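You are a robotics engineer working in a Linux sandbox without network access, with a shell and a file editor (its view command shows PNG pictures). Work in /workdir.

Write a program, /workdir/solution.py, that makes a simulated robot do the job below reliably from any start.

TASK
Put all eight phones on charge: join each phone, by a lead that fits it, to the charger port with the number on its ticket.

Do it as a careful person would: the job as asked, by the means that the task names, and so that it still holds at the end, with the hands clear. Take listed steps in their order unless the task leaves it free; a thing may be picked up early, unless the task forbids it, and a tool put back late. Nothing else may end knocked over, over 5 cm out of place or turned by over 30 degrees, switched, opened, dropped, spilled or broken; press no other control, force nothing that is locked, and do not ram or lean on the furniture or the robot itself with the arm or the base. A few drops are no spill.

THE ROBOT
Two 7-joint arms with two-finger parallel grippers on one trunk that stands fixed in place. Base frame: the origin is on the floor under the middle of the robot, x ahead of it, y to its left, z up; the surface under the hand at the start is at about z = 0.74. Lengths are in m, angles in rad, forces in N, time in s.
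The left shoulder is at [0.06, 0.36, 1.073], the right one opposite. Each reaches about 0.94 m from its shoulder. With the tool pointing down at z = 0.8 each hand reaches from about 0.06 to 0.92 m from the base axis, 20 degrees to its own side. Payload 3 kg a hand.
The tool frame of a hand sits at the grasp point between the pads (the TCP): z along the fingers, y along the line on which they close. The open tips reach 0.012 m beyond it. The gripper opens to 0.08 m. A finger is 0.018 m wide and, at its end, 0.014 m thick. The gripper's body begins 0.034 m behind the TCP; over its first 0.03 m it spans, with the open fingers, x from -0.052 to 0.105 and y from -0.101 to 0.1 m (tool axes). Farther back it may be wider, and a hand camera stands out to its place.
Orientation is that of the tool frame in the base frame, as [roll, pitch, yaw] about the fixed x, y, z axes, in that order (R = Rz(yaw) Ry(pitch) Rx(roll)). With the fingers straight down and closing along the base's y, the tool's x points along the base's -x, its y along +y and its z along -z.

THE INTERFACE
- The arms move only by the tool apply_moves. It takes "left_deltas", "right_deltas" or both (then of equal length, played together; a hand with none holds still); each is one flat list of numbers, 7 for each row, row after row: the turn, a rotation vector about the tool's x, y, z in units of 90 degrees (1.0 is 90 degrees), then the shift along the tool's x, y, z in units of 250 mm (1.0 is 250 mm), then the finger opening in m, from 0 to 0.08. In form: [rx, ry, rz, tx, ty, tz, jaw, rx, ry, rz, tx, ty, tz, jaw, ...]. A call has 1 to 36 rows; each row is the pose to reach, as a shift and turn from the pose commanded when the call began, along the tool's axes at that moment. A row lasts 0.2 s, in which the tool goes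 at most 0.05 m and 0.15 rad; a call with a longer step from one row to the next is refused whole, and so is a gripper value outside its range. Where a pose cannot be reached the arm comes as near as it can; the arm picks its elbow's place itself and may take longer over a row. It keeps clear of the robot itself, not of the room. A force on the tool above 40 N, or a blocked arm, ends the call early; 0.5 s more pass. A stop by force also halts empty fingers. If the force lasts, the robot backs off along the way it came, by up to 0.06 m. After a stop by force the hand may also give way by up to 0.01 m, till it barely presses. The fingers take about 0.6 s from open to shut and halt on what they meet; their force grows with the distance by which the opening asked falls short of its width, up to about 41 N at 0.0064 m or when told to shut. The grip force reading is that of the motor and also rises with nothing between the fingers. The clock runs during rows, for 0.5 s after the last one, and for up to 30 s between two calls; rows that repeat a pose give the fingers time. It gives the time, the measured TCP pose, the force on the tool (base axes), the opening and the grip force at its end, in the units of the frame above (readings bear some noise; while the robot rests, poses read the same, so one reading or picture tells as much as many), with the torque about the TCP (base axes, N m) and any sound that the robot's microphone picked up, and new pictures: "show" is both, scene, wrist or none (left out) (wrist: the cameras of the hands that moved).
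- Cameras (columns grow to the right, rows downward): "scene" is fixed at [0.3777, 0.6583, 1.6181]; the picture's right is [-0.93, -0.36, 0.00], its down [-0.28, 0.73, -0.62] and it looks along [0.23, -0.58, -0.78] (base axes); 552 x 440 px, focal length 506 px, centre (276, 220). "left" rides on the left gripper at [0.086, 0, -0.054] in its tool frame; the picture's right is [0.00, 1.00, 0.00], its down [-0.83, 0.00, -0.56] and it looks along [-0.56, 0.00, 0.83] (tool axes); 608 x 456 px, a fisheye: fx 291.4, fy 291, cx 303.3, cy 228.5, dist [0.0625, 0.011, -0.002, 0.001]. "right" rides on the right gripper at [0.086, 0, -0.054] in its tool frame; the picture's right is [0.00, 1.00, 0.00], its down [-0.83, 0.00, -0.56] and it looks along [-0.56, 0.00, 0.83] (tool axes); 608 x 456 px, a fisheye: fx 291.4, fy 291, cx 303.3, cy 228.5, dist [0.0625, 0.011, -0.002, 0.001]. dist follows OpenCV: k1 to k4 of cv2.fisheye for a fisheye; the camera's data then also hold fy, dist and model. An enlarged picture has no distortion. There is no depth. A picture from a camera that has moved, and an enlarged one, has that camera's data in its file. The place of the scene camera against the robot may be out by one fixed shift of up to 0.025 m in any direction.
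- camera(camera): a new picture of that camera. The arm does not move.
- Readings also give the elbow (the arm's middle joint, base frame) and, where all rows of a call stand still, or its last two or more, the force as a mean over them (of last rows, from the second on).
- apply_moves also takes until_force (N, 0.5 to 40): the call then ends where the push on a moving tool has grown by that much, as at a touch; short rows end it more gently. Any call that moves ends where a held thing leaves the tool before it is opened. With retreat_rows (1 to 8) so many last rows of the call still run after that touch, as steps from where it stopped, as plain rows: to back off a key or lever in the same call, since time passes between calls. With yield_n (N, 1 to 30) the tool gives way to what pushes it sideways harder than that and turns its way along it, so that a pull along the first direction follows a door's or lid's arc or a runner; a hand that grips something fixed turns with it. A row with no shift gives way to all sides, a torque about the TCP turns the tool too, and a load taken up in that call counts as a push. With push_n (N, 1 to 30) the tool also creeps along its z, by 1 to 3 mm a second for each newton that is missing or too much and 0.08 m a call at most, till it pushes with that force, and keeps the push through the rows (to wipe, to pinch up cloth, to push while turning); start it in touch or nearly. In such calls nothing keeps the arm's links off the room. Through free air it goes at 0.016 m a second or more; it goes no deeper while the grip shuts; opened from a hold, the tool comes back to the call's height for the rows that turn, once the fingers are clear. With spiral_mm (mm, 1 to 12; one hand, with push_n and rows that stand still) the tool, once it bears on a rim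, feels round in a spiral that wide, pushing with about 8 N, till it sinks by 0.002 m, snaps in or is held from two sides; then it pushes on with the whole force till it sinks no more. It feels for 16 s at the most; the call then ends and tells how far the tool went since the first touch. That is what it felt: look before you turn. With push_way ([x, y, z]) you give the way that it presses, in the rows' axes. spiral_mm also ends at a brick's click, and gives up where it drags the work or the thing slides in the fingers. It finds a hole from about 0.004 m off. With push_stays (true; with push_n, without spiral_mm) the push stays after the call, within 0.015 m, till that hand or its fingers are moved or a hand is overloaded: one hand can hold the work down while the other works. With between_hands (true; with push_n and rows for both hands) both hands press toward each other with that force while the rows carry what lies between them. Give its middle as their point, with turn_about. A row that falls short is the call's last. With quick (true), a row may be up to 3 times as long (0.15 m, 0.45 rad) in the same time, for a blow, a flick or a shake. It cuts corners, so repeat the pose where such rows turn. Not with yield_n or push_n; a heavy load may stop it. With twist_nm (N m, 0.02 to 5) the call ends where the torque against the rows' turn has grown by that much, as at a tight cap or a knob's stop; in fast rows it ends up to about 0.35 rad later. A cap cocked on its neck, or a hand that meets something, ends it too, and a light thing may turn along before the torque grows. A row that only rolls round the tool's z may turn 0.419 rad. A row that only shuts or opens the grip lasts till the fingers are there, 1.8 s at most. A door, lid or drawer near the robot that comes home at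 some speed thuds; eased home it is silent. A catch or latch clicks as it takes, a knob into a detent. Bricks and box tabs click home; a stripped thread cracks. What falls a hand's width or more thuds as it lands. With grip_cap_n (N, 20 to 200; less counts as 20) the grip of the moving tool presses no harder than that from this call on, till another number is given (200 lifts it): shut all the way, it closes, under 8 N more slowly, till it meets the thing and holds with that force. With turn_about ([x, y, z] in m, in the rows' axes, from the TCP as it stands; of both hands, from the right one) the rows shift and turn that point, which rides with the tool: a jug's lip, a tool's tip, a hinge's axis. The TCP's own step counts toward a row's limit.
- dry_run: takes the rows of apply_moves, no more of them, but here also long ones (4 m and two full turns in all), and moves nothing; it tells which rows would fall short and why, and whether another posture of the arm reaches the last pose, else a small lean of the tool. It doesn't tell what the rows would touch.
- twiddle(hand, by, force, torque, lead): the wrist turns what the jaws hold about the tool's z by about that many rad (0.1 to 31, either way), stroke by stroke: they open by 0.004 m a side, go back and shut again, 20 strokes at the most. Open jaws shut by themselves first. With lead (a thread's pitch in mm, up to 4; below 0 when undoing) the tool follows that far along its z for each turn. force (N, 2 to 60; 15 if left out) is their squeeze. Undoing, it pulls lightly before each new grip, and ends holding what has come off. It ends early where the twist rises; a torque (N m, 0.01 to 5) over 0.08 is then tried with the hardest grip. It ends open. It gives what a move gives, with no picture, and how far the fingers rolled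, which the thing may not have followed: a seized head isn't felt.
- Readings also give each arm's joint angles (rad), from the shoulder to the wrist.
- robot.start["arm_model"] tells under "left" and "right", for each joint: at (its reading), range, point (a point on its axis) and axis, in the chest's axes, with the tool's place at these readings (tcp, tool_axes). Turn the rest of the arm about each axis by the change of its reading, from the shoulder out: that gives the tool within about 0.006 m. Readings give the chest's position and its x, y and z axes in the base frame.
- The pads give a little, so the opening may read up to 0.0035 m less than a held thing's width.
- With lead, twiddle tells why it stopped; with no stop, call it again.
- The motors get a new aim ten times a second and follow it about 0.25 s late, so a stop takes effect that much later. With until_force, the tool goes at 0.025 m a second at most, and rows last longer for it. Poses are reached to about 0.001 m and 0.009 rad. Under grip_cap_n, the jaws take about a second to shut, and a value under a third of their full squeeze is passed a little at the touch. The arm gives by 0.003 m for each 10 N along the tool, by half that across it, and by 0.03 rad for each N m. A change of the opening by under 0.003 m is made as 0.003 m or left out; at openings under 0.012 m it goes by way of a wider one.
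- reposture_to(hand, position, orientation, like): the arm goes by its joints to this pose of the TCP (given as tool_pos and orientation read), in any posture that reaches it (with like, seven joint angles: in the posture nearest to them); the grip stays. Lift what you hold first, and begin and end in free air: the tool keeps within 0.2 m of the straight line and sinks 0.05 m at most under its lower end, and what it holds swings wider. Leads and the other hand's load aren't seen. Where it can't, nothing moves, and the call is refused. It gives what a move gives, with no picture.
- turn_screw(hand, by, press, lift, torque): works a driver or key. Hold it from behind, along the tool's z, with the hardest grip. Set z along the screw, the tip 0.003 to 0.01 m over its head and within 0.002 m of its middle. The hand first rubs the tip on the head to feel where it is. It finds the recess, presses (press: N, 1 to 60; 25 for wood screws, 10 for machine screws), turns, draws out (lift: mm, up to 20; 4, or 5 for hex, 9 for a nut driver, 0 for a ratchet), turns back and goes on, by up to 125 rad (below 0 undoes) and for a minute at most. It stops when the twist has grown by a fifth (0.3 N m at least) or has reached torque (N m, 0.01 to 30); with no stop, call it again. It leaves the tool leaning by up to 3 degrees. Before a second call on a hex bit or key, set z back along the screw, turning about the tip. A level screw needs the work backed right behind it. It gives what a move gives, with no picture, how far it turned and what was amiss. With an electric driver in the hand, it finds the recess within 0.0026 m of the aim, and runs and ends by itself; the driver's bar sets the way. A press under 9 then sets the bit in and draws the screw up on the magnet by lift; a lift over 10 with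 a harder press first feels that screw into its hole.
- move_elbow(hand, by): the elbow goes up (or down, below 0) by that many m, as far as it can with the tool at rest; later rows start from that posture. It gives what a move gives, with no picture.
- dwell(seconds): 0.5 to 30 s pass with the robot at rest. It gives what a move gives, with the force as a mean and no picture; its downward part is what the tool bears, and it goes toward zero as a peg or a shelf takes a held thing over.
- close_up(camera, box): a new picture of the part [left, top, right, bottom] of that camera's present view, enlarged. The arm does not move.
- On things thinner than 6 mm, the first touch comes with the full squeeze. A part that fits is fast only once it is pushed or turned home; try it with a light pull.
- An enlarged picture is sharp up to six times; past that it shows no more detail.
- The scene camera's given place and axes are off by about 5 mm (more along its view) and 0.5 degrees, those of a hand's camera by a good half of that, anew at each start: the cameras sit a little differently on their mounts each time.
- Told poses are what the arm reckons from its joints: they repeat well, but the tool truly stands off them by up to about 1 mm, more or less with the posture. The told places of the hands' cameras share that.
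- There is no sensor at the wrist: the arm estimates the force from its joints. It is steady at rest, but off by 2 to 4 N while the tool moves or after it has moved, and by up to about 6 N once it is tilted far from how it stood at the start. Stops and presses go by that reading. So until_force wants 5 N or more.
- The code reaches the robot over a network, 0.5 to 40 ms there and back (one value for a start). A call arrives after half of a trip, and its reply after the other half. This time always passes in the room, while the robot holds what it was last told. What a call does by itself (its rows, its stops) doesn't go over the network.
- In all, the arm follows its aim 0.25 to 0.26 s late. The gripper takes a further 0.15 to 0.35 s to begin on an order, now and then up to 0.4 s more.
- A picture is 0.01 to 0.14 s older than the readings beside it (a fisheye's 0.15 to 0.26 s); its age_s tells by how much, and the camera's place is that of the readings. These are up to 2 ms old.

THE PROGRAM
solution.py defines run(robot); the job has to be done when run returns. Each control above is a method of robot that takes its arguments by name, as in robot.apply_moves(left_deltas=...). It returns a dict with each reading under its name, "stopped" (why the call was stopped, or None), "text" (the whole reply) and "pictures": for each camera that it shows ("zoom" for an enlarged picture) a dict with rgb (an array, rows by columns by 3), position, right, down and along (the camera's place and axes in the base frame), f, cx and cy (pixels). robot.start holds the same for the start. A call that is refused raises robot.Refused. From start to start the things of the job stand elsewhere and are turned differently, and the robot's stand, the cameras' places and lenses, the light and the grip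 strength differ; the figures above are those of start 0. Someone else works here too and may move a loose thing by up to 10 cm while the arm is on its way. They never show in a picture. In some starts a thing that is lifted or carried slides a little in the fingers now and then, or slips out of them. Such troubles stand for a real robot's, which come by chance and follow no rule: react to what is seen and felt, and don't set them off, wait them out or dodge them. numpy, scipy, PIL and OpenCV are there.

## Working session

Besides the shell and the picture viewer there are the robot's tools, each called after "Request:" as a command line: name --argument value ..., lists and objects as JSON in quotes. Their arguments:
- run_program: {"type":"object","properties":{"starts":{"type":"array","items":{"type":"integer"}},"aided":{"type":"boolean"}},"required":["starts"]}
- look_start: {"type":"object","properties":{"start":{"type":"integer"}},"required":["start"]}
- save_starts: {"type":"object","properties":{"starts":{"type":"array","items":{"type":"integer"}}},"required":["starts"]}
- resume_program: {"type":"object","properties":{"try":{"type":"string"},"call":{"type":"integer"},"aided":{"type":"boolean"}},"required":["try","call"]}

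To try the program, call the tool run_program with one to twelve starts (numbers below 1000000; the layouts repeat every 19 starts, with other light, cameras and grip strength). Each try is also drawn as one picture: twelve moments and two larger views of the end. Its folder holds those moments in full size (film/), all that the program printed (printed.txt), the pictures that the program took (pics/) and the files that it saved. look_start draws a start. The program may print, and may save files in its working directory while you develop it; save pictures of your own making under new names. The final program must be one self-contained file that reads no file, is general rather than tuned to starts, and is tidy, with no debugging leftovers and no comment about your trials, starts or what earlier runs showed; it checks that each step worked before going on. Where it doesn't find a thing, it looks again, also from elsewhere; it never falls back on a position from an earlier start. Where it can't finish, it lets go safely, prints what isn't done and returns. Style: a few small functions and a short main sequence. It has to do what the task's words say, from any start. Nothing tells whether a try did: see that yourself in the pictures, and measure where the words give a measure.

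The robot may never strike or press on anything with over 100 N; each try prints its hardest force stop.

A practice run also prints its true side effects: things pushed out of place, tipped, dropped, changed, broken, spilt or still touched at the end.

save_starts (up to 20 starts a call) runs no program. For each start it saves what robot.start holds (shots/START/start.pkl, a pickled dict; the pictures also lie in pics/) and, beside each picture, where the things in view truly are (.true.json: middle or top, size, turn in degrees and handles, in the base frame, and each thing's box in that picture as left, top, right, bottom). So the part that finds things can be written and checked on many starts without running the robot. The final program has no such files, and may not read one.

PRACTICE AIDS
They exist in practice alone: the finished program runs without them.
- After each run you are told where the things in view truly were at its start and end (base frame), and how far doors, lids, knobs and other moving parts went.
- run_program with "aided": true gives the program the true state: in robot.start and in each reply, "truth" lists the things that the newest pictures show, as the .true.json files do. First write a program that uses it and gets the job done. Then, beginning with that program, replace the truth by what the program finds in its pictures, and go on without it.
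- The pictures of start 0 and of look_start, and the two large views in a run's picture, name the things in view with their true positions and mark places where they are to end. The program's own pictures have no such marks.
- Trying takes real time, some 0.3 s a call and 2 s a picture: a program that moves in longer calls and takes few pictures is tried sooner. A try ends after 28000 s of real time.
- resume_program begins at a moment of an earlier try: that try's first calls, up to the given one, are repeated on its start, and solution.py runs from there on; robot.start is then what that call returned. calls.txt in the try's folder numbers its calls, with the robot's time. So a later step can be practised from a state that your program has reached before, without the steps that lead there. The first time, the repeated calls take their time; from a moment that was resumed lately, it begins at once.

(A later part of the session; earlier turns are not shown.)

```bash
cd /workdir && cat src/c_plugs.py src/d_leads.py src/e_plan.py
```

```text
# ---------------------------------------------------------------- plugs on the table

Kind = namedtuple('Kind', 'name shade width height tip tip_width tip_height')
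WHITE, BLACK, METAL = range(3)
KINDS = [Kind('A', WHITE, 0.016, 0.008, 0.009, 0.012, 0.0045), Kind('C', WHITE, 0.012, 0.007, 0.0066, 0.0083, 0.0025),
         Kind('A', BLACK, 0.016, 0.008, 0.009, 0.012, 0.0045), Kind('round', BLACK, 0.0094, 0.0094, 0.009, 0.0055, 0.0055)]
BODY, SLEEVE = 0.012, 0.009     # half the length of a plug's body; the length of the sleeve behind it


def ring(x, width, height, bevel):
    """The corners of a bevelled cross section."""
    return [(x, a * (width / 2 - u), b * (height / 2 - v)) for a, b in product((-1, 1), (-1, 1)) for u, v in ((0, bevel), (bevel, 0))]


def shape(kind):
    """The shade and the corners of a plug's sleeve, tip and body."""
    bevel, tip_bevel = (0.0016, 0.0016) if kind.name == 'round' else (0.0011, 0.0003)
    sleeve = ring(-BODY - SLEEVE, 0.0044, 0.0044, 0.0013) + ring(-BODY, 0.0055, 0.0055, 0.0016)
    tip = [ring(x, kind.tip_width, kind.tip_height, tip_bevel) for x in (BODY - 0.0002, BODY + kind.tip - 0.0008)]
    body = [ring(side * (BODY - 0.0002 - bevel + less), kind.width - 2 * less, kind.height - 2 * less, bevel - less)
            for side in (-1, 1) for less in (0, bevel)]
    return [(kind.shade, np.array(sleeve)), (METAL, np.vstack(tip)), (kind.shade, np.vstack(body))]


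SHAPES = {kind: shape(kind) for kind in KINDS}


class Plug:
    """A plug with the middle of its body at x, y, z; if z is left out it rests on the table."""
    phone = None    # the phone whose lead it belongs to, if it sits in a port

    def __init__(self, kind, x, y, heading, roll=0.0, pitch=0.0, z=None):
        self.kind, self.end = kind, int(kind.name != 'A')
        self.heading, self.roll, self.pitch, self.axes = wrap(heading), wrap(2 * roll) / 2, pitch, turn(heading, pitch, roll)
        self.resting = -min((corners @ self.axes[2]).min() for _, corners in SHAPES[kind])
        self.pos = np.array([x, y, self.resting if z is None else z])
        self.tail = self.pos - (BODY + SLEEVE) * self.axes[:, 0]

    def pose(self):
        return np.array([*self.pos[:2], self.heading, self.roll, self.pitch, self.pos[2]])

    def parts(self):
        return [(shade, self.pos + corners @ self.axes.T) for shade, corners in SHAPES[self.kind]]


def match(picture, plug):
    """How well a picture's odds of white, black and metal bear out this plug."""
    parts = [(shade, picture.cells(corners)) for shade, corners in plug.parts()]
    points = np.vstack([cells for _, cells in parts])
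    low, high = np.int32(points.min(0)) - 1, np.int32(points.max(0)) + 3
    if np.any(low < 0) or np.any(high > picture.odds.shape[1:]):
        return -9.0
    fine = np.full((high - low) * 4, 3, np.uint8)
    for shade, cells in parts:
        cv2.fillConvexPoly(fine, cv2.convexHull(np.int32(((cells - low) * 4 + 1.5)[:, ::-1] * 16)), shade, shift=4)
    return sum(weight * np.sum(cv2.resize(np.float32(fine == shade), None, fx=0.25, fy=0.25, interpolation=cv2.INTER_AREA)
                               * picture.odds[shade, low[0]:high[0], low[1]:high[1]])
               for shade, weight in ((plug.kind.shade, 1), (METAL, 2))) * (picture.step * 100) ** 2


def refine(pictures, plug, free, reach, within):
    """The plug that matches the pictures best near the given one, with so many numbers of its pose set free."""
    start, units = plug.pose(), np.diag([0.001, 0.001, 0.06, 0.25, 0.08, 0.001])[:free]
    best = minimize(lambda x: -sum(match(picture, Plug(plug.kind, *start + x @ units)) for picture in pictures), np.zeros(free),
                    method='Nelder-Mead', options={'initial_simplex': reach * (np.eye(free + 1, free) - 1 / (free + 1)),
                                                   'xatol': within, 'fatol': 9, 'maxfev': 700})
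    plug = Plug(plug.kind, *start + best.x @ units)
    plug.score = -best.fun
    return plug


class Outlines:
    """A close picture's outlines, as odds that are high just inside a white, black or metal thing and low just outside."""
    step = 0.00025

    def __init__(self, view, near, blur):
        self.view, self.scale = view, np.linalg.norm(near - view.pos) / view.f / self.step
        logs = np.log(cv2.resize(np.float32(view.rgb), None, fx=self.scale, fy=self.scale, interpolation=cv2.INTER_AREA) + 8)
        tint, light, sigma = logs[..., 2] - logs[..., 0], logs[..., 1], blur / self.step
        self.odds = np.float32([-6 * sigma ** 0.7 * ndimage.gaussian_laplace(tint + gain * light, sigma) for gain in (0.7, -0.7, 0)])

    def cells(self, points):
        return ((self.view.project(points) + 0.5) * self.scale - 0.5)[..., ::-1]


def measure(views, plug):
    """How exactly a plug lies, from close pictures taken from two sides."""
    rough, sharp = ([Outlines(view, plug.pos, blur) for view in views] for blur in (0.001, 0.0003))
    places = plug.pos[:2] + np.outer(span(0.004, 0.002), turn(plug.heading)[:2, 1])
    guesses = [max((Plug(plug.kind, *place, plug.heading, roll, pitch, z) for place in places for z in np.arange(0.004, 0.02, 0.001)),
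                   key=lambda guess: sum(match(picture, guess) for picture in rough))
               for roll in (0, 0.8, -0.8, 1.57)[:2 if plug.kind.name == 'round' else 4] for pitch in (0, 0.3, -0.3)]
    fits = [refine(sharp, refine(rough, guess, 6, 2, 0.15), 6, 0.7, 0.1) for guess in guesses]
    seen = refine(sharp, max(fits, key=lambda fit: fit.score), 6, 0.4, 0.03)
    seen.fits = [round(float(fit.score), 2) for fit in fits]; seen.low = seen.pos[2] - seen.resting  # dev
    seen.pos[2] = seen.resting if seen.pos[2] < seen.resting + 0.0013 else seen.pos[2] + 0.0005
    return seen


def lift_in_grip(view, plug):
    """How much higher than this plug the one in the fingers shows, by the front edge of its body."""
    rises, edge = span(0.008, 0.0002), plug.pos + [BODY - 0.001, 0, plug.kind.height / 2 - 0.0003]
    light = np.log(view.sample(plane(edge, UP, [0, 1, 0], rises, span(0.002, 0.0002))).max(-1).mean(1) + 8)
    change = ndimage.gaussian_filter1d(light, 1.5, order=1) * (1 if plug.kind.shade == BLACK else -1)
    first = np.argmax((change == ndimage.maximum_filter1d(change, 7)) & (change > 0.4 * change.max()))
    if plug.kind.shade == WHITE:
        return rises[first] - 0.001     # a white body merges with its bright tip
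    return min(rises[first], 0) if plug.kind.name == 'A' else rises[first]      # a black one may merge with all of a wide tip


def aside_in_grip(view, plug):
    """How much farther left than this plug the one in the fingers shows, by the mirror line of plug and fingers."""
    step, reach = 0.0001, 40
    top = plane(plug.pos + plug.kind.height / 2 * UP, [1, 0, 0], [0, 1, 0], span(0.008, 0.0005), span(plug.kind.width / 2 + 0.004, step))
    edges = np.sqrt(abs(ndimage.gaussian_filter1d(np.log(view.sample(top).mean(-1) + 8), 2, axis=1, order=1)))
    mirrored = sum(np.convolve(row, row) for row in edges - edges.mean(1, keepdims=True))
    return (np.argmax(mirrored[len(mirrored) // 2 - reach:][:2 * reach + 1]) - reach) * step / 2


def sits_askew(view, kind, port):
    """Whether the plug at a port plainly stands at an angle to it."""
    picture = Outlines(view, port, 0.0004)
    straight, *slanted = (max(match(picture, Plug(kind, port[0] + x - BODY, port[1] + y - 0.016 * yaw, yaw, z=port[2]))
                              for x in span(0.003, 0.001) for y in span(0.001, 0.0005)) for yaw in (0, 0.2, -0.2, 0.3, -0.3))
    print('seated', round(straight, 2), round(max(slanted), 2))  # dev
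    return max(slanted) > max(1.5 * straight, 0.2)


class Map:
    """Pictures from one place laid out on the table's level, and what is white, black or metal there."""
    LEVEL, step = 0.003, 0.0005

    def __init__(self, views, low, high):
        self.eye, self.low = views[0].pos, np.array(low)
        self.grid = plane([0, 0, self.LEVEL], [1, 0, 0], [0, 1, 0], *(np.arange(a, b, self.step) for a, b in zip(low, high)))
        weights = [np.float32(ramp(view.inset(self.grid), 0, 40))[..., None] for view in views]
        self.rgb = sum(view.sample(self.grid) * w for view, w in zip(views, weights)) / (sum(weights) + 1e-6)
        smooth = cv2.GaussianBlur(self.rgb, (0, 0), 0.5) + 8
        top = (sum(weights)[..., 0] > 0) & on_table(self.grid)
        ratio = smooth / np.median(smooth[top], axis=0)
        tint = np.log(ratio[..., 2] / ratio[..., 0])
        wood = np.float32(top & (abs(tint) < 0.05))
        local = [cv2.blur(a, (round(0.08 / self.step),) * 2) + 0.01 for a in (wood * ratio[..., 1], wood)]
        self.light = light = ratio[..., 1] * local[1] / local[0]
        self.covered = np.maximum(ramp(tint - np.clip(0.22 * light, 0.14, 0.31), -0.08, 0.08), 1 - ramp(light, 0.4, 0.55))
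        shades = [ramp(light, 1.0, 1.5), 1 - ramp(light, 0.75, 1.0), ramp(light, 0.65, 0.9) * (1 - 0.3 * ramp(light, 1.45, 1.8))]
        self.odds = np.float32(np.where(top, 2 * np.array(shades) * self.covered - 1, -0.3))

    def cells(self, points):
        """Where points in space show in the map, as row and column."""
        rays = points - self.eye
        return (self.eye[:2] + rays[..., :2] * (self.LEVEL - self.eye[2]) / rays[..., 2:] - self.low) / self.step

    def at(self, layer, places):
        """A layer's values at places on the table."""
        cells = np.clip(np.int32((places[..., :2] - self.low) / self.step + 0.5), 0, np.array(layer.shape) - 1)
        return layer[cells[..., 0], cells[..., 1]]

    def guesses(self, shade, x, y, heading):
        """The plugs of each kind, flat or on edge and pointing either way, that fit best near a place; the likeliest first."""
        plugs = [Plug(kind, x, y, heading + flip, roll) for kind in KINDS if kind.shade == shade
                 for flip in (0, np.pi) for roll in (0, 1.57)[:1 if kind.name == 'round' else 2]]
        return sorted((refine([self], plug, 3, 2, 0.06) for plug in plugs), key=lambda plug: -plug.score)

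    def sights(self):
        """The plugs that show in the map: for each a list of what it may be, the likeliest first."""
        step = 3 * self.step
        odds = [cv2.blur(layer, (3, 3))[::3, ::3] for layer in self.odds]
        window = plane([0, 0], [1, 0], [0, 1], span(0.024, step), span(0.024, step))
        headings, found, kept = np.arange(36) * np.pi / 18, [], []
        for shade in (WHITE, BLACK):
            scores = []
            for heading in headings:
                along, across = np.moveaxis(window @ turn(heading)[:2, :2], -1, 0)
                masks = [(abs(along) < BODY) & (abs(across) < 0.005), (abs(along - BODY - 0.004) < 0.003) & (abs(across) < 0.003)]
                scores.append(sum(weight * cv2.filter2D(odds[layer], -1, np.float32(mask / mask.sum()))
                                  for layer, mask, weight in zip((shade, METAL), masks, (1, 0.5))))
            best, which = np.max(scores, axis=0), np.argmax(scores, axis=0)
            for row, col in np.argwhere((best > 0.3) & (best == ndimage.maximum_filter(best, 9))):
                x, y = self.low + np.array([row, col]) * step
                if x < -0.04 or abs(y) > 0.175:
                    found.append(self.guesses(shade, x, y, headings[which[row, col]]))
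        for guesses in sorted(found, key=lambda guesses: -guesses[0].score):
            best = guesses[0]
            if best.score > 1.4 and all(np.any(abs(((best.pos - other.pos) @ turn(other.heading))[:2]) > [0.022, 0.007]) for other, *_ in kept):
                unlike = {}
                for plug in guesses:
                    unlike.setdefault((plug.end, abs(wrap(plug.heading - best.heading)) > 1), plug)
                kept.append([plug for plug in unlike.values() if plug.score > best.score - 1])
        return kept


def on_table(points, margin=0.0):
    """Whether points lie over the table's free top."""
    x, y = points[..., 0], abs(points[..., 1])
    return (x > -0.116 + margin) & (x < 0.293 - margin) & (y < 0.485 - margin) & ((y > 0.19 + margin) | (x < -0.006 - margin))

# ---------------------------------------------------------------- leads on the table

LEAD_LENGTH, STRIDE = 0.434, 0.005
# Plugs and path run from end 0 (the charger's) to end 1; a plug out of sight is None.
Lead = namedtuple('Lead', 'plugs path shade burden', defaults=[0])
Front = namedtuple('Front', 'places headings costs parents')


class Tracer:
    """Follows the cables of one shade through a map."""
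    BENDS = np.array([0, 0.06, -0.06, 0.14, -0.14, 0.25, -0.25, 0.4, -0.4, 0.6, -0.6, 0.85, -0.85])

    def __init__(self, scene, shade):
        self.scene = scene
        sigma = 0.0012 / scene.step
        bright = np.log(scene.light) * (1 if shade == WHITE else -1)
        self.layers = [ndimage.gaussian_filter(bright, sigma, order) * sigma ** sum(order)
                       for order in ((1, 0), (0, 1), (2, 0), (1, 1), (0, 2))]
        self.layers.append(np.where(on_table(scene.grid), ramp(scene.odds[shade], -0.8, 0.4), 0.85))

    def likeness(self, places, headings):
        """From 0 to 1: how much a cable seems to run through these places along these headings."""
        x, y, xx, xy, yy, shade = (self.scene.at(layer, places) for layer in self.layers)
        u, v = -np.sin(headings), np.cos(headings)
        across, along = xx * u * u + 2 * xy * u * v + yy * v * v, xx * v * v - 2 * xy * u * v + yy * u * u
        ridge = ramp(-across - 0.7 * abs(x * u + y * v) - 0.5 * abs(along), 0, 0.15) ** 0.5
        return np.maximum(ridge, 0.4 * (shade > 0.9)) * shade

    def follow(self, plug):
        """The likeliest courses of the cable that leaves a plug, stride by stride, the cheapest first."""
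        fronts = [Front(plug.tail[None, :2], np.array([plug.heading + np.pi]), np.zeros(1), [0])]
        while len(fronts) * STRIDE < 0.8 * LEAD_LENGTH:
            last = fronts[-1]
            parents = np.repeat(np.arange(len(last.costs)), len(self.BENDS))
            headings = (last.headings[:, None] + self.BENDS).ravel()
            strides = STRIDE * np.c_[np.cos(headings), np.sin(headings)]
            places = last.places[parents] + strides
            seen = (self.likeness(places, headings) + self.likeness(places - strides / 2, headings)) / 2
            costs = (last.costs[:, None] + 2.5 * self.BENDS ** 2).ravel() + 1 - seen
            order = np.argsort(costs)[:4000]
            cells = np.round(np.c_[places[order] / 0.0015, headings[order] / 0.2]) @ [1e6, 1e3, 1]
            keep = order[np.sort(np.unique(cells, return_index=True)[1])[:500]]
            fronts.append(Front(places[keep], headings[keep], costs[keep], parents[keep]))
        return fronts


def course(fronts, count, index):
    path = []
    for front in fronts[count::-1]:
        path.append(front.places[index])
        index = front.parents[index]
    return np.array(path[::-1])


def join(first, second):
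    """The cost and path of the best whole cable made of a course from each end; a stretch may be out of sight."""
< truncated lines 255-266 >
...p(((gap.real - missing * STRIDE) / 0.005) ** 2) * 2)
        total = a.costs[:, None] + b.costs + fault
        best = min(best, (total.min(), i, j, *np.unravel_index(total.argmin(), total.shape)))
    cost, i, j, m, n = best
    return cost, np.vstack([course(first, i, m), course(second, j, n)[::-1]])


def leave_table(fronts):
    """The cost and path of the best course that runs on to the rack or over an edge."""
    totals = [front.costs + 99 * on_table(front.places, -0.01) - 0.05 * count for count, front in enumerate(fronts)]
    count = int(np.argmin([total.min() for total in totals]))
    return min(totals[count].min(), 20), course(fronts, count, totals[count].argmin())


def runs_to(path, port):
    """Whether a cable that goes out of sight at the end of this path may run on over the rack to a port."""
    x, y = path[-1]
    return x > -0.02 and abs(y) < 0.2 and np.linalg.norm([x, y, 0] - port) < LEAD_LENGTH - len(path) * STRIDE + 0.07


def pair_cost(a, b, former):
    """Two plugs more likely belong together if they lie side by side, or if they did at the last look."""
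    def same(old, new):
        return old and np.linalg.norm(old.pos - new.pos) < 0.01
    return (min(np.linalg.norm(a.pos - b.pos) / 0.05 + abs(wrap(a.heading - b.heading)), 4)
            - 8 * any(same(lead.plugs[0], a) and same(lead.plugs[1], b) for lead in former))


def lead_offers(scene, shade, sights, former):
    """Each way to make a lead of one or two of the plugs seen, as (cost, the sights that it uses, lead)."""
    tracer = Tracer(scene, shade)
    index = {plug: i for i, sight in enumerate(sights) for plug in sight if plug.kind.shade == shade}
    fronts = {plug: tracer.follow(plug) for plug in index}
    loose = {plug: leave_table(fronts[plug]) for plug in index}
    offers = [(20 + cost * (not plug.phone) - 8 * plug.score, {index[plug]}, Lead((None, plug), path[::-1], shade) if plug.end
               else Lead((plug, None), path, shade)) for plug, (cost, path) in loose.items()]
    for a, b in product(index, index):
        if a.end < b.end and index[a] != index[b] and not (a.phone and b.phone):
            if a.phone or b.phone:      # a cable can't be followed over the rack
                anchor, (cost, path) = (a, loose[b]) if a.phone else (b, loose[a])
                cost, path = cost + (22 if runs_to(path, anchor.phone.ports[anchor.end]) else 99), path[::2 * anchor.end - 1]
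            else:
                cost, path = join(fronts[a], fronts[b])
            offers.append((cost + pair_cost(a, b, former) - 8 * (a.score + b.score), {index[a], index[b]}, Lead((a, b), path, shade)))
    return offers


def cheapest(offers, free, most):
    """The cost and leads of the cheapest set of at most so many offers that uses no sight twice."""
    if not free or not most:
        return 0, []
    choices = [cheapest(offers, free - {min(free)}, most)]
    for cost, used, lead in offers:
        if min(free) in used and used <= free and cost < 0:
            rest, leads = cheapest(offers, free - used, most - 1)
            choices.append((cost + rest, [lead] + leads))
    return min(choices, key=lambda choice: choice[0])


def spine(lead, step=0.0005):
    """Closely spaced points along a lead, through the bodies of its plugs."""
    first, last = ([(plug.pos + 0.009 * plug.axes[:, 0])[:2]] if plug and not plug.phone else [] for plug in lead.plugs)
    path = np.vstack([*first, lead.path, *last])
    reach = np.r_[0, np.cumsum(np.linalg.norm(np.diff(path, axis=0), axis=1))]
    return np.column_stack([np.interp(np.arange(0, max(reach[-1], 3 * step), step), reach, part) for part in path.T])


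def burdens(scene, leads):
    """How much each lead would bring up with it; a lead that lies over it is caught most readily by its middle.

    At a crossing the lower cable's sheen is broken."""
    spines, breaks = [spine(lead) for lead in leads], []
    for lead, points in zip(leads, spines):
        ahead = np.gradient(ndimage.gaussian_filter1d(points, 4, axis=0, mode='nearest'), axis=0)
        aside = ahead[:, ::-1] * [1, -1] / (np.linalg.norm(ahead, axis=1, keepdims=True) + 1e-9)
        sheen = np.log([scene.at(scene.light, points + aside * by) for by in span(0.0005, 0.0005)])
        sheen = sheen.max(0) if lead.shade == WHITE else -sheen.min(0)
        breaks.append(ndimage.grey_closing(sheen, 60) - sheen)
    under = np.zeros(len(leads))
    for i, j in combinations(range(len(leads)), 2):
        gaps, nearest = cKDTree(spines[j]).query(spines[i])
        for (zone,) in ndimage.find_objects(ndimage.label(gaps < 0.004)[0]):
            if gaps[zone].min() < 0.001:
                middle, half = zone.start + gaps[zone].argmin(), (zone.stop - zone.start) // 2 + 4
                mine, other = (breaks[k][max(at - half, 0):at + half + 1].max() for k, at in ((i, middle), (j, nearest[middle])))
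                share = ramp(np.log((mine + 0.01) / (other + 0.01)), -0.5, 0.5)
                for lower, upper, at, odds in ((i, j, nearest[middle], share), (j, i, middle, 1 - share)):
                    under[lower] += odds * (0.6 + 1.4 * ramp(min(at, len(spines[upper]) - at) * 0.0005, 0.14, 0.21))
    return under


def find_leads(scene, sights, former, shades):
    """Pair the plugs up by their cables, into at most one lead for each of these shades."""
    leads = []
    scene.offers = []  # dev
    for shade in sorted(set(shades)):
        offers = lead_offers(scene, shade, sights, former)
        scene.offers.append(offers)  # dev
        leads += cheapest(offers, {i for _, used, _ in offers for i in used}, shades.count(shade))[1]
    return [lead._replace(burden=burden) for lead, burden in zip(leads, burdens(scene, leads))]

# ---------------------------------------------------------------- where the hand can grip

# What stands in the hand's way, each as (front, least and most distance from the rack's middle line, top).
OBSTACLES = [(-0.04, -1, 0.14, 0.04), (-0.003, -1, 0.186, 0.04),    # the lower row's plugs and step
             (0.06, -1, 0.14, 0.09), (0.097, -1, 0.186, 0.09),      # the upper row's
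             (0.185, -1, 0.186, 0.2),                               # the charger with its plugs
             (0.325, -1, 9, 9), (0.278, 0.5, 9, 9)]                 # the wall, and the door frame beyond the table
GRIPPER = np.array([a + 1j * b for a in (-0.026, 0.026) for b in span(0.102, 0.0085)]
                   + [a + 1j * b for a in np.linspace(-0.105, 0.052, 18) for b in (-0.017, 0.017)])
FINGERS = np.array([a + 1j * b for a in span(0.009, 0.0045) for b in span(0.028, 0.007)])
GRIP_AT = -0.007    # where the fingers take a plug, from the middle of its body: its front stays free for the other hand
Grip = namedtuple('Grip', 'cost length place yaw opening')      # on a cable, at this length from a plug
Pull = namedtuple('Pull', 'cost grip goal yaw')


def hand_fits(arm, places, yaws, height=FINGER_TIP, margin=0.005):
    """Whether the upright hand can stand at this height over these places, turned to these yaws."""
    places, yaws = np.asarray(places), wrap(np.asarray(yaws))
    fits = (abs(places - arm.shoulder) > NEAR) & (arm.side * yaws > -2.7) & (arm.side * yaws < 1.9)
    for outline, bottom in ((GRIPPER, height + 0.034), (FINGERS, height - FINGER_TIP)):
        points = places[..., None] + np.exp(1j * yaws)[..., None] * outline
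        x, y = points.real + margin, abs(points.imag) - margin
        for front, inner, outer, top in OBSTACLES:
            fits = fits & ~((x > front) & (y > inner) & (y < outer) & (top > bottom)).any(-1)
    return fits


def grip_yaw(arm, place, heading, most=0.72):
    """The yaw at which the hand can close on a thing that lies along heading: at most so far askew, or facing about."""
    ways = sorted(product((0, np.pi), span(most, 0.08)), key=lambda way: abs(way[1]) + 0.16 * way[0])
    yaws = wrap(heading + np.sum(ways, axis=1))
    return next(iter(yaws[hand_fits(arm, place, yaws)]), None)


class Table:
    """What lies on an arm's side of the rack. Anchors are the plugged-in ends of leads whose other end is still loose."""

    def __init__(self, arm, scene, anchors, shades, former, tried):
        self.arm, self.scene, self.tried, sights = arm, scene, tried, scene.sights()
        self.plugs = [sight[0] for sight in sights if sight[0].score > 1.9]
        self.leads = find_leads(scene, sights + [[anchor] for anchor in anchors], former, shades)

    def crowded(self, plug):
        """Whether another plug lies where the fingers would go."""
        others = [flat(p.pos) + np.exp(1j * p.heading) * (a + 0.5j * b * p.kind.width) for p in self.plugs
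                  for a in span(0.018, 0.006) for b in (-1, 1) if np.linalg.norm(p.pos - plug.pos) > 0.007]
        others = (np.array(others) - flat(plug.pos)) * np.exp(-1j * plug.heading)
        return np.any((abs(others.real - GRIP_AT) < 0.011) & (abs(others.imag) < plug.kind.width / 2 + 0.017))

    def clutter(self, path, plugs):
        """A map of what lies on the table, apart from this stretch of cable and these plugs."""
        own = np.zeros(self.scene.light.shape, np.uint8)
        bodies = [(plug.pos + np.outer([-0.012, 0.014], plug.axes[:, 0]), 0.024) for plug in plugs if plug]
        for points, width in [(spot(path), 0.008)] + bodies:
            cv2.polylines(own, [np.int32((points[:, :2] - self.scene.low)[:, ::-1] / Map.step)], False, 1, round(width / Map.step))
        return np.float32(np.where(on_table(self.scene.grid), self.scene.covered * (1 - own), 0))

    def crowding(self, path, plugs):
        """A map of how bad each place is to leave a plug at."""
        clutter, grid = self.clutter(path, plugs), self.scene.grid
        near = cv2.GaussianBlur(cv2.resize(clutter, None, fx=0.25, fy=0.25, interpolation=cv2.INTER_AREA), (0, 0), 7)
        return (25 * cv2.resize(near, clutter.shape[::-1])
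                + 10 * ~on_table(grid, 0.012) + 2 * ~on_table(grid, 0.035) + 0.5 * ~on_table(grid, 0.06))

    def tries(self, place):
        """How often the fingers have gone for this place since the last plug went in."""
        return sum(abs(place - other) < 0.012 for other in self.tried)

    def hindrance(self, lead, path, place, yaw, half):
        """From 0 to 20: how much lies where the fingers would close, up to so far to each side of a place on a lead's path."""
        pads = np.add.outer(span(0.011, 0.001), 1j * span(half, 0.001))
        return min(0.3 * self.scene.at(self.clutter(path, lead.plugs), spot(place + pads * np.exp(1j * yaw))).sum(), 20)

    def awkward(self, lead):
        """From 0 to 1.5: how hard it is to get hold of a lead's charger end."""
        plug = lead.plugs[0]
        if not plug or self.crowded(plug) or grip_yaw(self.arm, flat(plug.pos), plug.heading, 0.48) is None:
            return 1.5
        path = flat(spine(lead, STRIDE))[:20]
        return 0.06 * self.hindrance(lead._replace(plugs=[plug]), path, flat(plug.pos + GRIP_AT * plug.axes[:, 0]), plug.heading, 0.024)

    def cable_grips(self, lead, end):
        """Where the fingers can take a lead's cable; the nearer to this end the better."""
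        path, other, grips = flat(spine(lead, STRIDE))[::1 - 2 * end], lead.plugs[1 - end], []
        for i in range(10, min(len(path) - (10 if other else 3), 26 if other and other.phone else 99), 2):
            place, heading = path[i], wrap(2 * np.angle(path[i + 2] - path[i - 2])) / 2
            yaw = grip_yaw(self.arm, place, heading, 0.96)
            if yaw is not None and on_table(spot(place), 0.01):
                slant = abs(np.tan(yaw - heading))
                opening = max(0.015, 0.006 + 0.02 * slant)
                own = (np.r_[path[:i - 6], path[i + 7:]] - place) * np.exp(-1j * yaw)
                cost = self.hindrance(lead, path, place, yaw, opening / 2 + 0.0145) + 3 * slant + 8 * self.tries(place)
                cost += 10 * np.any((abs(own.real) < 0.011) & (abs(own.imag) < opening / 2 + 0.0155))
                grips.append(Grip(cost + 8 * i * STRIDE, i * STRIDE - 0.009, place, yaw, opening))
        return grips

    def faults(self, plug, length, goals, crowding):
        """How badly a plug will lie once its cable, held at this length from it, is pulled to each of the goals."""
        away = flat(plug.pos) - goals
        places = np.where(abs(away) > length, goals + away * length / abs(away), flat(plug.pos))
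        headings = plug.heading + wrap(np.angle(away) - plug.heading) * ramp(abs(away) - length, 0, 0.04)
        return (self.scene.at(crowding, spot(places)) + 6 * ~hand_fits(self.arm, places, headings)
                + 2 * ~hand_fits(self.arm, places, headings, margin=0.025))

    def plan_pull(self, lead, end):
        """How to pull a lead by its cable so that the plug at this end comes to lie free; None if there is no way."""
        plug, other, pulls = lead.plugs[end], lead.plugs[1 - end], []
        path, goals = flat(spine(lead, STRIDE))[::1 - 2 * end], self.places(-0.08, 0.24, 0.2, 0.46, 0.02)
        crowdings = [self.crowding(path[:30], [plug]), self.crowding(path, lead.plugs)]
        for grip in self.cable_grips(lead, end):
            cost, length, place, yaw, _ = grip
            twist = wrap(np.angle((flat(plug.pos) - goals) / (flat(plug.pos) - place)))
            yaws = yaw + np.clip(twist, -0.9, 0.9)
            cost += 6 * abs(goals - place) + 3 * ramp(abs(twist), 0.9, 1.6) + self.faults(plug, length, goals, crowdings[length > 0.13])
            cost += 99 * (abs(flat(plug.pos) - goals) < length + 0.025) + 99 * (abs(twist) > 1.6)
            for share in (0.33, 0.67, 1):
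                cost += 99 * ~hand_fits(self.arm, place + share * (goals - place), yaw + share * (yaws - yaw))
            if other and other.phone:
                cost += 99 * (abs(goals - flat(other.phone.ports[0])) > LEAD_LENGTH - length - 0.025)
            pulls.append(Pull(cost.min(), grip, goals[cost.argmin()], yaws[cost.argmin()]))
        return min((pull for pull in pulls if pull.cost < 90), key=lambda pull: pull.cost, default=None)

    def places(self, front, back, inner, outer, step):
        """A grid of places on this side of the table."""
        return np.add.outer(np.arange(front, back + step / 2, step), 1j * self.arm.side * np.arange(inner, outer + step / 2, step)).ravel()

    def free_place(self, lead, yaw, port=None):
        """A free place to lay an end of this lead at, where the hand fits at this yaw, and within the cable's reach of a port."""
        places = self.places(0.02, 0.16, 0.33, 0.39, 0.01)
        cost = self.scene.at(self.crowding(flat(spine(lead, STRIDE)), lead.plugs), spot(places))
        cost += 6 * abs(places - 0.1 - 0.38j * self.arm.side) + 99 * ~hand_fits(self.arm, places, yaw, margin=0.025)
        if port is not None:
            cost += 50 * ramp(abs(places - flat(port)), 0.38, 0.48)
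        return places[np.argmin(cost + [0.5 * self.tries(place) for place in places])]
```

```bash
cd /workdir && cat src/f_hands.py
```

```text
# ---------------------------------------------------------------- picking up and laying down

GAP = 0.0025    # between an open finger and the plug
HANGING = 0.5   # the height of the hand at which a lead hangs clear of the table

# How a plug is held: its middle in the tool frame, the hand's lean at which it lies level, its roll,
# and whether it was set square in the fingers rather than picked off the table.
Hold = namedtuple('Hold', 'kind middle lean roll square')


def look_down(arm):
    """A map of this arm's side of the table."""
    arm.jaw = 0.08
    arm.rise(0.18)
    arm.jaw, post = 0.03, (np.array([0.11, arm.side * 0.335, 0.39]), tool_axes(0, -0.35))
    arm.move(*post, rest=2)
    arm.unwind()
    arm.go(*post)
    xs, ys = (-0.21, 0.045, 0.3), np.sort(arm.side * np.array([-0.03, 0.27, 0.57]))
    views = [arm.look(plane([0, 0, 0], [1, 0, 0], [0, 1, 0], xs[i:i + 2], ys[j:j + 2]), 0.004) for i in (0, 1) for j in (0, 1)]
    arm.views = views  # dev
    return Map(views, [xs[0], ys[0]], [xs[2], ys[2]])


def hover(arm, place, axes):
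    """Bring the hand over a place on the table."""
    if arm.pos[2] > 0.17:
        arm.go(spot(place, 0.16), axes)
    arm.go(spot(place, 0.06), axes, rest=2)


def touch_down(arm, pos, axes):
    """Lower the hand to a place on the table, slowly and by feel at the end."""
    arm.go(pos + 0.016 * UP, axes, step=0.02)
    arm.move(pos, axes, until_force=7, rest=1)


def let_go(arm, by=0.012):
    """Open the fingers by so much and draw the hand straight up."""
    arm.grip(min(arm.width + by, 0.08))
    arm.move(arm.pos + 0.045 * UP, step=0.02)


def inspect(arm, plug, yaw):
    """Look at a plug from close by, aslant and then from behind; gives how exactly it lies."""
    place, views = flat(plug.pos), []
    asides = place + 1j * np.exp(1j * yaw) * arm.side * np.array([0.08, -0.08, 0.05, -0.05, 0.025, -0.025, 0])
    for where in (asides[np.argmax(hand_fits(arm, asides, yaw, 0.06))], place):
        hover(arm, where, tool_axes(yaw))
        views.append(arm.look(plug.pos, 0.04))
    seen = measure(views, plug)
    note('pair', *views, plug, seen); print('close', seen.kind.name, seen.kind.shade, 'at', seen.pos, 'd', (1e3 * (seen.pos - plug.pos)).round(1), 'hd %.2f yaw %.2f roll %.2f pitch %.2f low %.1f score %.2f' % (seen.heading, yaw, seen.roll, seen.pitch, seen.low * 1e3, seen.score), seen.fits)  # dev
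    if seen.score < (0.45 if plug.kind.shade == WHITE else 0.2) or abs(flat(seen.pos) - place) > 0.012:
        raise Failed('the plug is no longer where it was seen')
    return seen


def take_plug(arm, plug, yaw, lean):
    """Grip a plug, if possible so that it lies level when the hand leans by this much, and raise it."""
    about = np.pi * (abs(wrap(yaw - plug.heading)) > np.pi / 2)
    pitch = 0 if about else np.clip(lean + plug.pitch, -0.35 * ramp(plug.pos[0], 0.2, 0.12), lean + 0.05)
    skew, width = abs(wrap(yaw + about - plug.heading)), plug.kind.width * np.cos(plug.roll) + plug.kind.height * abs(np.sin(plug.roll))
    opening = arm.jaw = width / np.cos(skew) + 0.018 * np.tan(skew) + 2 * GAP
    axes, middle = tool_axes(yaw, pitch), plug.pos + GRIP_AT * plug.axes[:, 0]
    roll = plug.roll * (plug.kind.name != 'round')
    depth = min(plug.kind.height / 2 + 0.0015 * abs(np.sin(roll)), middle[2] - 0.0006 - 0.009 * abs(np.sin(pitch)))
    pos = middle + (depth - FINGER_TIP) * axes[:, 2]
    touch_down(arm, pos, axes)
    print('down', (1e3 * (arm.pos - pos)).round(1), arm.reply['stopped'] is not None, 'depth %.1f' % (1e3 * depth))  # dev
    if arm.pos[2] > pos[2] + depth + 0.0008:
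        raise Failed('a finger came down on something')
    arm.grip(0)
    print('width %.1f of %.1f' % (1e3 * arm.width, 1e3 * width))  # dev
    if arm.width > width + 0.0003:      # a cable has got in between: grip above it
        arm.grip(opening)
        arm.move(pos + depth * UP, axes, rest=1)
        arm.grip(0)
        print('again %.1f' % (1e3 * arm.width))  # dev
    if abs(roll) > 0.6 and arm.holds(plug.kind.height):     # the squeeze has set it on edge
        roll = np.sign(roll) * np.pi / 2
    elif abs(roll) < 0.6 and arm.holds(plug.kind.width - 0.0012):   # or flat
        roll = 0.0
    elif not (width - 0.003 < arm.width < width + 0.0003 or holds_square(arm, plug.kind)):
        raise Failed('the fingers did not close on the plug alone')
    hold = Hold(plug.kind, (plug.pos - arm.pos) @ tool_axes(plug.heading, pitch) * [1, 0, 1], pitch - plug.pitch, roll, False)
    arm.go(arm.pos + 0.02 * UP - 0.003 * plug.axes[:, 0], step=0.01)
    return hold


def take_cable(arm, table, grip):
    """Pinch a cable that lies on the table."""
    table.tried.append(grip.place)
    arm.jaw = grip.opening
    hover(arm, grip.place, tool_axes(grip.yaw))
    touch_down(arm, spot(grip.place, FINGER_TIP + 0.0002), tool_axes(grip.yaw))
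    arm.grip(0)
    print('cable', round(arm.pos[2], 4), arm.width)  # dev
    if not 0.0006 < arm.width < 0.0026:
        raise Failed('the fingers did not close on the cable alone')


def drag(arm, table, pull):
    """Pull a lead along the table by its cable."""
    note('drag', pull.grip.place, pull.grip.yaw, pull.goal, pull.yaw); print('drag', np.round([pull.cost, pull.grip.place, pull.grip.yaw, pull.goal, pull.yaw], 3))  # dev
    take_cable(arm, table, pull.grip)
    arm.go(spot(pull.grip.place, 0.025), step=0.012)
    arm.go(spot(pull.goal, 0.025), tool_axes(pull.yaw), step=0.02)
    arm.move(spot(pull.goal, 0.016), until_force=7, rest=1)
    let_go(arm)


def lift_off(arm):
    """Raise the held plug from the table, on this side of the rack."""
    arm.go(arm.pos + [-0.012, -arm.side * 0.005, 0.035], step=0.02)
    y = abs(arm.pos[1])
    arm.go(np.array([min(arm.pos[0], 0.12), arm.side * min(y, max(y - 0.05, 0.32)), 0.14]), step=0.03)


def hang_out(arm, place, yaw, burden):
    """Lift the held lead till it hangs over a place; if others lay on it, shake them off over the middle of the table."""
    arm.go(np.array([min(arm.pos[0], 0.15), np.clip(arm.pos[1], -0.38, 0.38), 0.2]), step=0.02)
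    if burden > 0.3:
        arm.go(spot(0.12 + 0.33j * arm.side, HANGING), tool_axes(yaw), step=0.02)
        note('hang', arm.look([spot(place), spot(place, 0.25)], 0.15), place); print('shake')  # dev
        arm.play([(np.zeros(3), row % 2 * 0.05 * UP) for row in range(1, 9)], quick=True)
    arm.go(spot(place, HANGING), tool_axes(yaw), step=0.02, rest=3)
    print('hang', np.round(place, 3)); note('hang', arm.look([spot(place), spot(place, 0.25)], 0.15), place)  # dev


def put_down(arm, place, yaw, lean=0.0):
    """Lay what the hand holds on the table."""
    print('put', np.round(place, 3), round(yaw, 2), round(lean, 2))  # dev
    axes = tool_axes(yaw, np.clip(lean, 0, 0.14))
    arm.rise(0.06)
    arm.go(spot(place, np.clip(arm.pos[2], 0.06, 0.14)), axes, step=0.025)
    touch_down(arm, spot(place, 0.0145), axes)
    let_go(arm)


def leave_rack(arm):
    """Lift what the hand holds clear of the rack and the charger."""
    arm.go(np.array([min(arm.pos[0], 0.17), arm.pos[1], max(arm.pos[2], 0.13)]), step=0.02)


def give_up(arm):
    """After a step that failed: lay down whatever the hand carries, and raise the hand."""
    if arm.jaw == 0 and arm.width > 0.0006 and arm.pos[2] > 0.025:
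        with suppress(Failed):
            leave_rack(arm)
            return put_down(arm, 0.08 + 0.36j * arm.side, 0.5 * arm.side)
    let_go(arm, 0.012 if abs(arm.pos[1]) > 0.19 else 0.004)


# ---------------------------------------------------------------- plugging in

# The tries at a port: how far the plug's nose is raised, how far it is trusted that the plug shows low or high
# in the fingers, and which way the port is swept first.
TRIES = [(0.0, (0, 0.5), 0), (-0.04, (1, 1), 1), (0.06, (0, 0), -1)]


class Shifted(Failed):
    """The plug has slid or tilted in the fingers."""


def lean_for(arm, port):
    """How far the hand has to lean forward to reach a port."""
    return 0.14 * (abs(flat(port) - arm.shoulder) > FAR)


def fit_for(hold, least):
    """Whether a plug held like this can be pushed into a port at which the hand has to lean by least."""
    return abs(hold.roll) < 0.08 and least - (0.06 if hold.kind.name == 'A' else 0.25) < hold.lean < 0.35


def holds_square(arm, kind):
    """Whether the fingers are shut on the sides of such a plug; a round one may be turned any way."""
    return arm.holds(kind.width) or (kind.name == 'round' and arm.holds(kind.width + 0.0026))


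def facing(arm, hold, gap=0.0):
    """The pose in which the other hand, pointing at the held plug's tip, has its fingers round the body's front."""
    axes = arm.axes @ tool_axes(0, hold.lean).T @ turn(roll=hold.roll)
    return (arm.pos + arm.axes @ hold.middle + (FINGER_TIP + 0.004 + gap) * axes[:, 0],
            axes @ [[0, 0, -1], [-arm.side, 0, 0], [0, arm.side, 0]])


def regrip(arm, helper, hold, lean):
    """Have the other hand take the held plug and turn it square to the fingers, which then grip it anew."""
    kind = hold.kind
    hold = hold._replace(roll=hold.roll + np.pi * arm.side * (kind.name == 'C' and arm.side * hold.roll < -0.9))
    square = Hold(kind, np.array([GRIP_AT, 0, FINGER_TIP - kind.height / 2 - 0.0005]), lean, 0.0, True)
    if arm.pos[2] < 0.3:
        arm.go(np.array([0.04, arm.side * min(abs(arm.pos[1]), 0.25), 0.2]), tool_axes())
    arm.go(np.array([0.04, arm.side * 0.08, 0.26]), tool_axes(-arm.side * np.pi / 2, 0.7 + hold.lean), rest=2)
    try:
        helper.jaw = kind.height + 0.024
        helper.go(*facing(arm, hold, 0.1))
        helper.go(*facing(arm, hold, 0.025), step=0.02, rest=1)
        helper.move(*facing(arm, hold), until_force=7, rest=1)
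        print('helper', (1e3 * (helper.pos - facing(arm, hold)[0])).round(1), helper.reply['stopped'] is not None, 'roll %.2f' % hold.roll)  # dev
        helper.grip(0)
        print('helper width %.1f' % (1e3 * helper.width)); note('g', arm.look(arm.pos + arm.axes @ [-0.006, 0, 0.008], 0.026))  # dev
        if not kind.height - 0.0022 < helper.width < kind.height + 0.003:
            raise Failed('the other hand did not get hold of the plug')
        arm.grip(kind.width + 0.009)
        helper.move(*facing(arm, square), rest=2)
        print('turned', (1e3 * (helper.pos - facing(arm, square)[0])).round(1), 'width %.1f' % (1e3 * helper.width))  # dev
        arm.grip(0)
    finally:
        helper.grip(kind.height + 0.009)
        helper.move(helper.pos - 0.08 * helper.axes[:, 2], step=0.02)
        park(helper)
    print('regripped %.1f' % (1e3 * arm.width)); note('g', arm.look(arm.pos + arm.axes @ [-0.006, 0, 0.008], 0.026))  # dev
    arm.go(np.array([0.06, arm.side * 0.2, 0.2]), tool_axes(0, lean))
    if not holds_square(arm, kind):
        raise Failed('the plug did not sit square in the fingers')
    return square


def approach(arm, at_mouth, axes):
    """Bring the held plug before a port; gives whether nothing was in the way."""
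    if np.linalg.norm(arm.pos - at_mouth) > 0.02:
        arm.go(spot(flat(at_mouth) - 0.021, max(at_mouth[2] + 0.025, 0.12)), axes, step=0.025)
        arm.go(at_mouth + [-0.013, 0, 0.02], axes, step=0.03)
    arm.move(at_mouth - [0.009, 0, 0], axes, until_force=10, rest=2)
    if arm.width < 0.004:
        raise Failed('the plug slipped out of the fingers')
    return np.linalg.norm(arm.pos - at_mouth + [0.009, 0, 0]) < 0.003


def sight(arm, hold, port):
    """Look along the held plug at a port.

    Gives by how much more than reckoned the port lies to the plug's left and the plug is raised, and whether the port shows."""
    middle = arm.pos + arm.axes @ hold.middle
    plug, view = Plug(hold.kind, *middle[:2], 0, z=middle[2]), arm.look(arm.pos + arm.axes @ [-0.006, 0, 0.008], 0.026)
    seen, score = find_port(view, port, hold.kind.name)
    shows = score > PLAIN / 2
    aside = (seen - port)[1] * shows - aside_in_grip(view, plug)
    lift = lift_in_grip(view, plug) - 0.3 * max(arm.width - hold.kind.width, 0)
    note('port', view, hold.kind, arm.pos, arm.axes, hold.middle, None); print('port', 'lift %.1f' % (1e3 * lift), 'aside %.1f' % (1e3 * aside), 'score %.2f' % score, arm.width)  # dev
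    return aside, lift, shows


def sweep(arm, at_mouth, axes, way):
    """Wipe the held plug's tip across a phone's port, to push aside a cable that may hang there."""
    arm.go(at_mouth + [-0.008, 0.013 * way, 0.0025], axes, step=0.01)
    arm.move(arm.pos + [0.014, 0, 0], axes, until_force=6, step=0.001)
    print('touch', (1e3 * (arm.pos - at_mouth)).round(1))  # dev
    arm.move(arm.pos - [0.001, 0, 0], axes)
    arm.move(arm.pos - [0, 0.026 * way, 0], axes, until_force=10)
    print('swept', (1e3 * (arm.pos - at_mouth)).round(1)); note('g', arm.look(arm.pos + arm.axes @ [-0.006, 0, 0.008], 0.026))  # dev


def push_home(arm, kind, at_mouth, axes):
    """Push the held plug into the port before it, gently till it has found its way; gives whether it snapped in."""
    arm.go(at_mouth - [0.003, 0, 0], axes, step=0.003)
    arm.heard('snap')
    goal = at_mouth + [kind.tip + 0.009, 0, 0]
    for force in (9, 24, 33):
        arm.move(goal, axes, until_force=force, step=0.001)
        print('push', force, arm.reply['stopped'] is not None, (1e3 * (arm.pos - at_mouth)).round(1), arm.sounds)  # dev
        if arm.heard('snap'):
            return True
        if force > 9 and not 0.002 < arm.pos[0] - at_mouth[0] < kind.tip + 0.004:
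            break
        goal[1:] = arm.pos[1:] - [0, 0.0005 * (kind.name == 'round')]
    note('stuck', arm.look(arm.pos + arm.axes @ [-0.006, 0, 0.008], 0.026))  # dev
    return False


def reseat(arm, port):
    """Take a narrow phone that has slid back over its cradle's brackets by its sides and draw it forward again."""
    axes, arm.jaw = tool_axes(0, 0.4), 0.06
    pos = port + [0.036, 0, 0.001] - FINGER_TIP * axes[:, 2]
    try:
        arm.go(spot(flat(pos) - 0.05, 0.22), axes)
        arm.go(pos + [-0.005, 0, 0.022], axes, step=0.025)
        arm.move(pos, axes, until_force=10, rest=1)
        arm.grip(0)
        print('reseat', (1e3 * (arm.pos - pos)).round(1), arm.width)  # dev
        if arm.width > 0.04:
            arm.move(arm.pos - [0.022, 0, 0], until_force=8, step=0.002)
        print('drawn', (1e3 * (arm.pos - pos)).round(1))  # dev
        let_go(arm)
        note('g', arm.look(port + [0.03, 0, 0], 0.06))  # dev
    finally:
        park(arm)


def try_port(arm, helper, hold, port, tilt, trust, way):
    """One try at a port, with the plug's nose raised by tilt and after a sweep this way; gives whether it snapped in."""
    axes = tool_axes(0, hold.lean + tilt - 0.03 * (hold.kind.name == 'round'))
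    at_mouth = port - axes @ hold.middle - axes @ tool_axes(0, hold.lean)[0] * (BODY + hold.kind.tip)
    if not approach(arm, at_mouth, axes):
        print('not there', (1e3 * (arm.pos - at_mouth)).round(1))  # dev
        leave_rack(arm)
        return False
    aside, lift, _ = sight(arm, hold, port)
    if abs(lift) > 0.003 and (way or not hold.square):
        raise Shifted
    # A round plug is kept a little low, as it can else lift its light phone over the cradle's brackets.
    at_mouth += [0, aside, np.clip(-lift * trust[int(lift > 0)], -0.0025, 0.0025) - 0.0008 * (hold.kind.name == 'round')]
    if way and hold.kind.name != 'A':
        sweep(arm, at_mouth, axes, way * arm.side)
    if push_home(arm, hold.kind, at_mouth, axes):
        return True
    too_far = hold.kind.name == 'round' and arm.pos[0] - at_mouth[0] > hold.kind.tip + 0.004
    arm.move(at_mouth - [0.012, 0, 0], axes, step=0.003, rest=1)
    if too_far and not sight(arm, hold, port)[2]:
        leave_rack(arm)
        arm.go(np.array([0.05, arm.side * 0.33, 0.2]), tool_axes(), step=0.025)
        reseat(helper, port)
    return False


def plug_in(arm, helper, hold, phone, end):
    """Plug the held plug into its port and let it go; if it won't go in, try other ways and then a new grip."""
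    port = phone.ports[end]
    for grips in range(3):
        if grips or not fit_for(hold, lean_for(arm, port)):
            hold = regrip(arm, helper, hold, lean_for(arm, port))
        with suppress(Shifted):
            if any(try_port(arm, helper, hold, port, *way) for way in TRIES):
                let_go(arm, 0.004)
                phone.seated[end] = True
                note('done', arm.look(port - [0.02, 0, 0], 0.04)); print('== in', phone.number, end, round(arm.reply['time']))  # dev
                return
        leave_rack(arm)
    raise Failed(f'the {hold.kind.name} plug for ticket {phone.number} did not snap in')


def unplug(arm, phone, end):
    """Grip the plug that sits in a port and draw it out; gives how it is held."""
    kind, port = phone.kinds[end], phone.ports[end]
    hold = Hold(kind, np.array([GRIP_AT, 0, FINGER_TIP - kind.height / 2]), lean_for(arm, port), 0.0, True)
    axes = tool_axes(0, hold.lean)
    pos = port - axes @ hold.middle - [BODY, 0, 0]
    arm.go(spot(flat(pos) - 0.012, 0.2), axes)
    for room, aside in ((0.01, 0), (0.003, 0), (0.003, 0.001), (0.003, -0.001)):     # neighbours may leave little room
        arm.jaw = kind.width + room
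        arm.go(pos + [0, aside, 0.016], axes, step=0.03, rest=2)
        arm.move(pos + [0, aside, 0], axes, until_force=10, rest=1)
        print('unplug', (1e3 * (arm.pos - pos)).round(1))  # dev
        if arm.pos[2] < pos[2] + 0.002:
            break
    hold = hold._replace(middle=hold.middle + (pos - arm.pos) @ axes * [1, 0, 1])
    arm.grip(0)
    print('unplug', arm.width); note('g', arm.look(arm.pos + arm.axes @ [-0.006, 0, 0.008], 0.04))  # dev
    if not holds_square(arm, kind) or not arm.move(arm.pos - [0.02, 0, 0], step=0.002, rest=1):
        let_go(arm, 0.004)
        raise Failed('the plug did not come out of its port')
    phone.seated[end] = False
    leave_rack(arm)
    return hold
```

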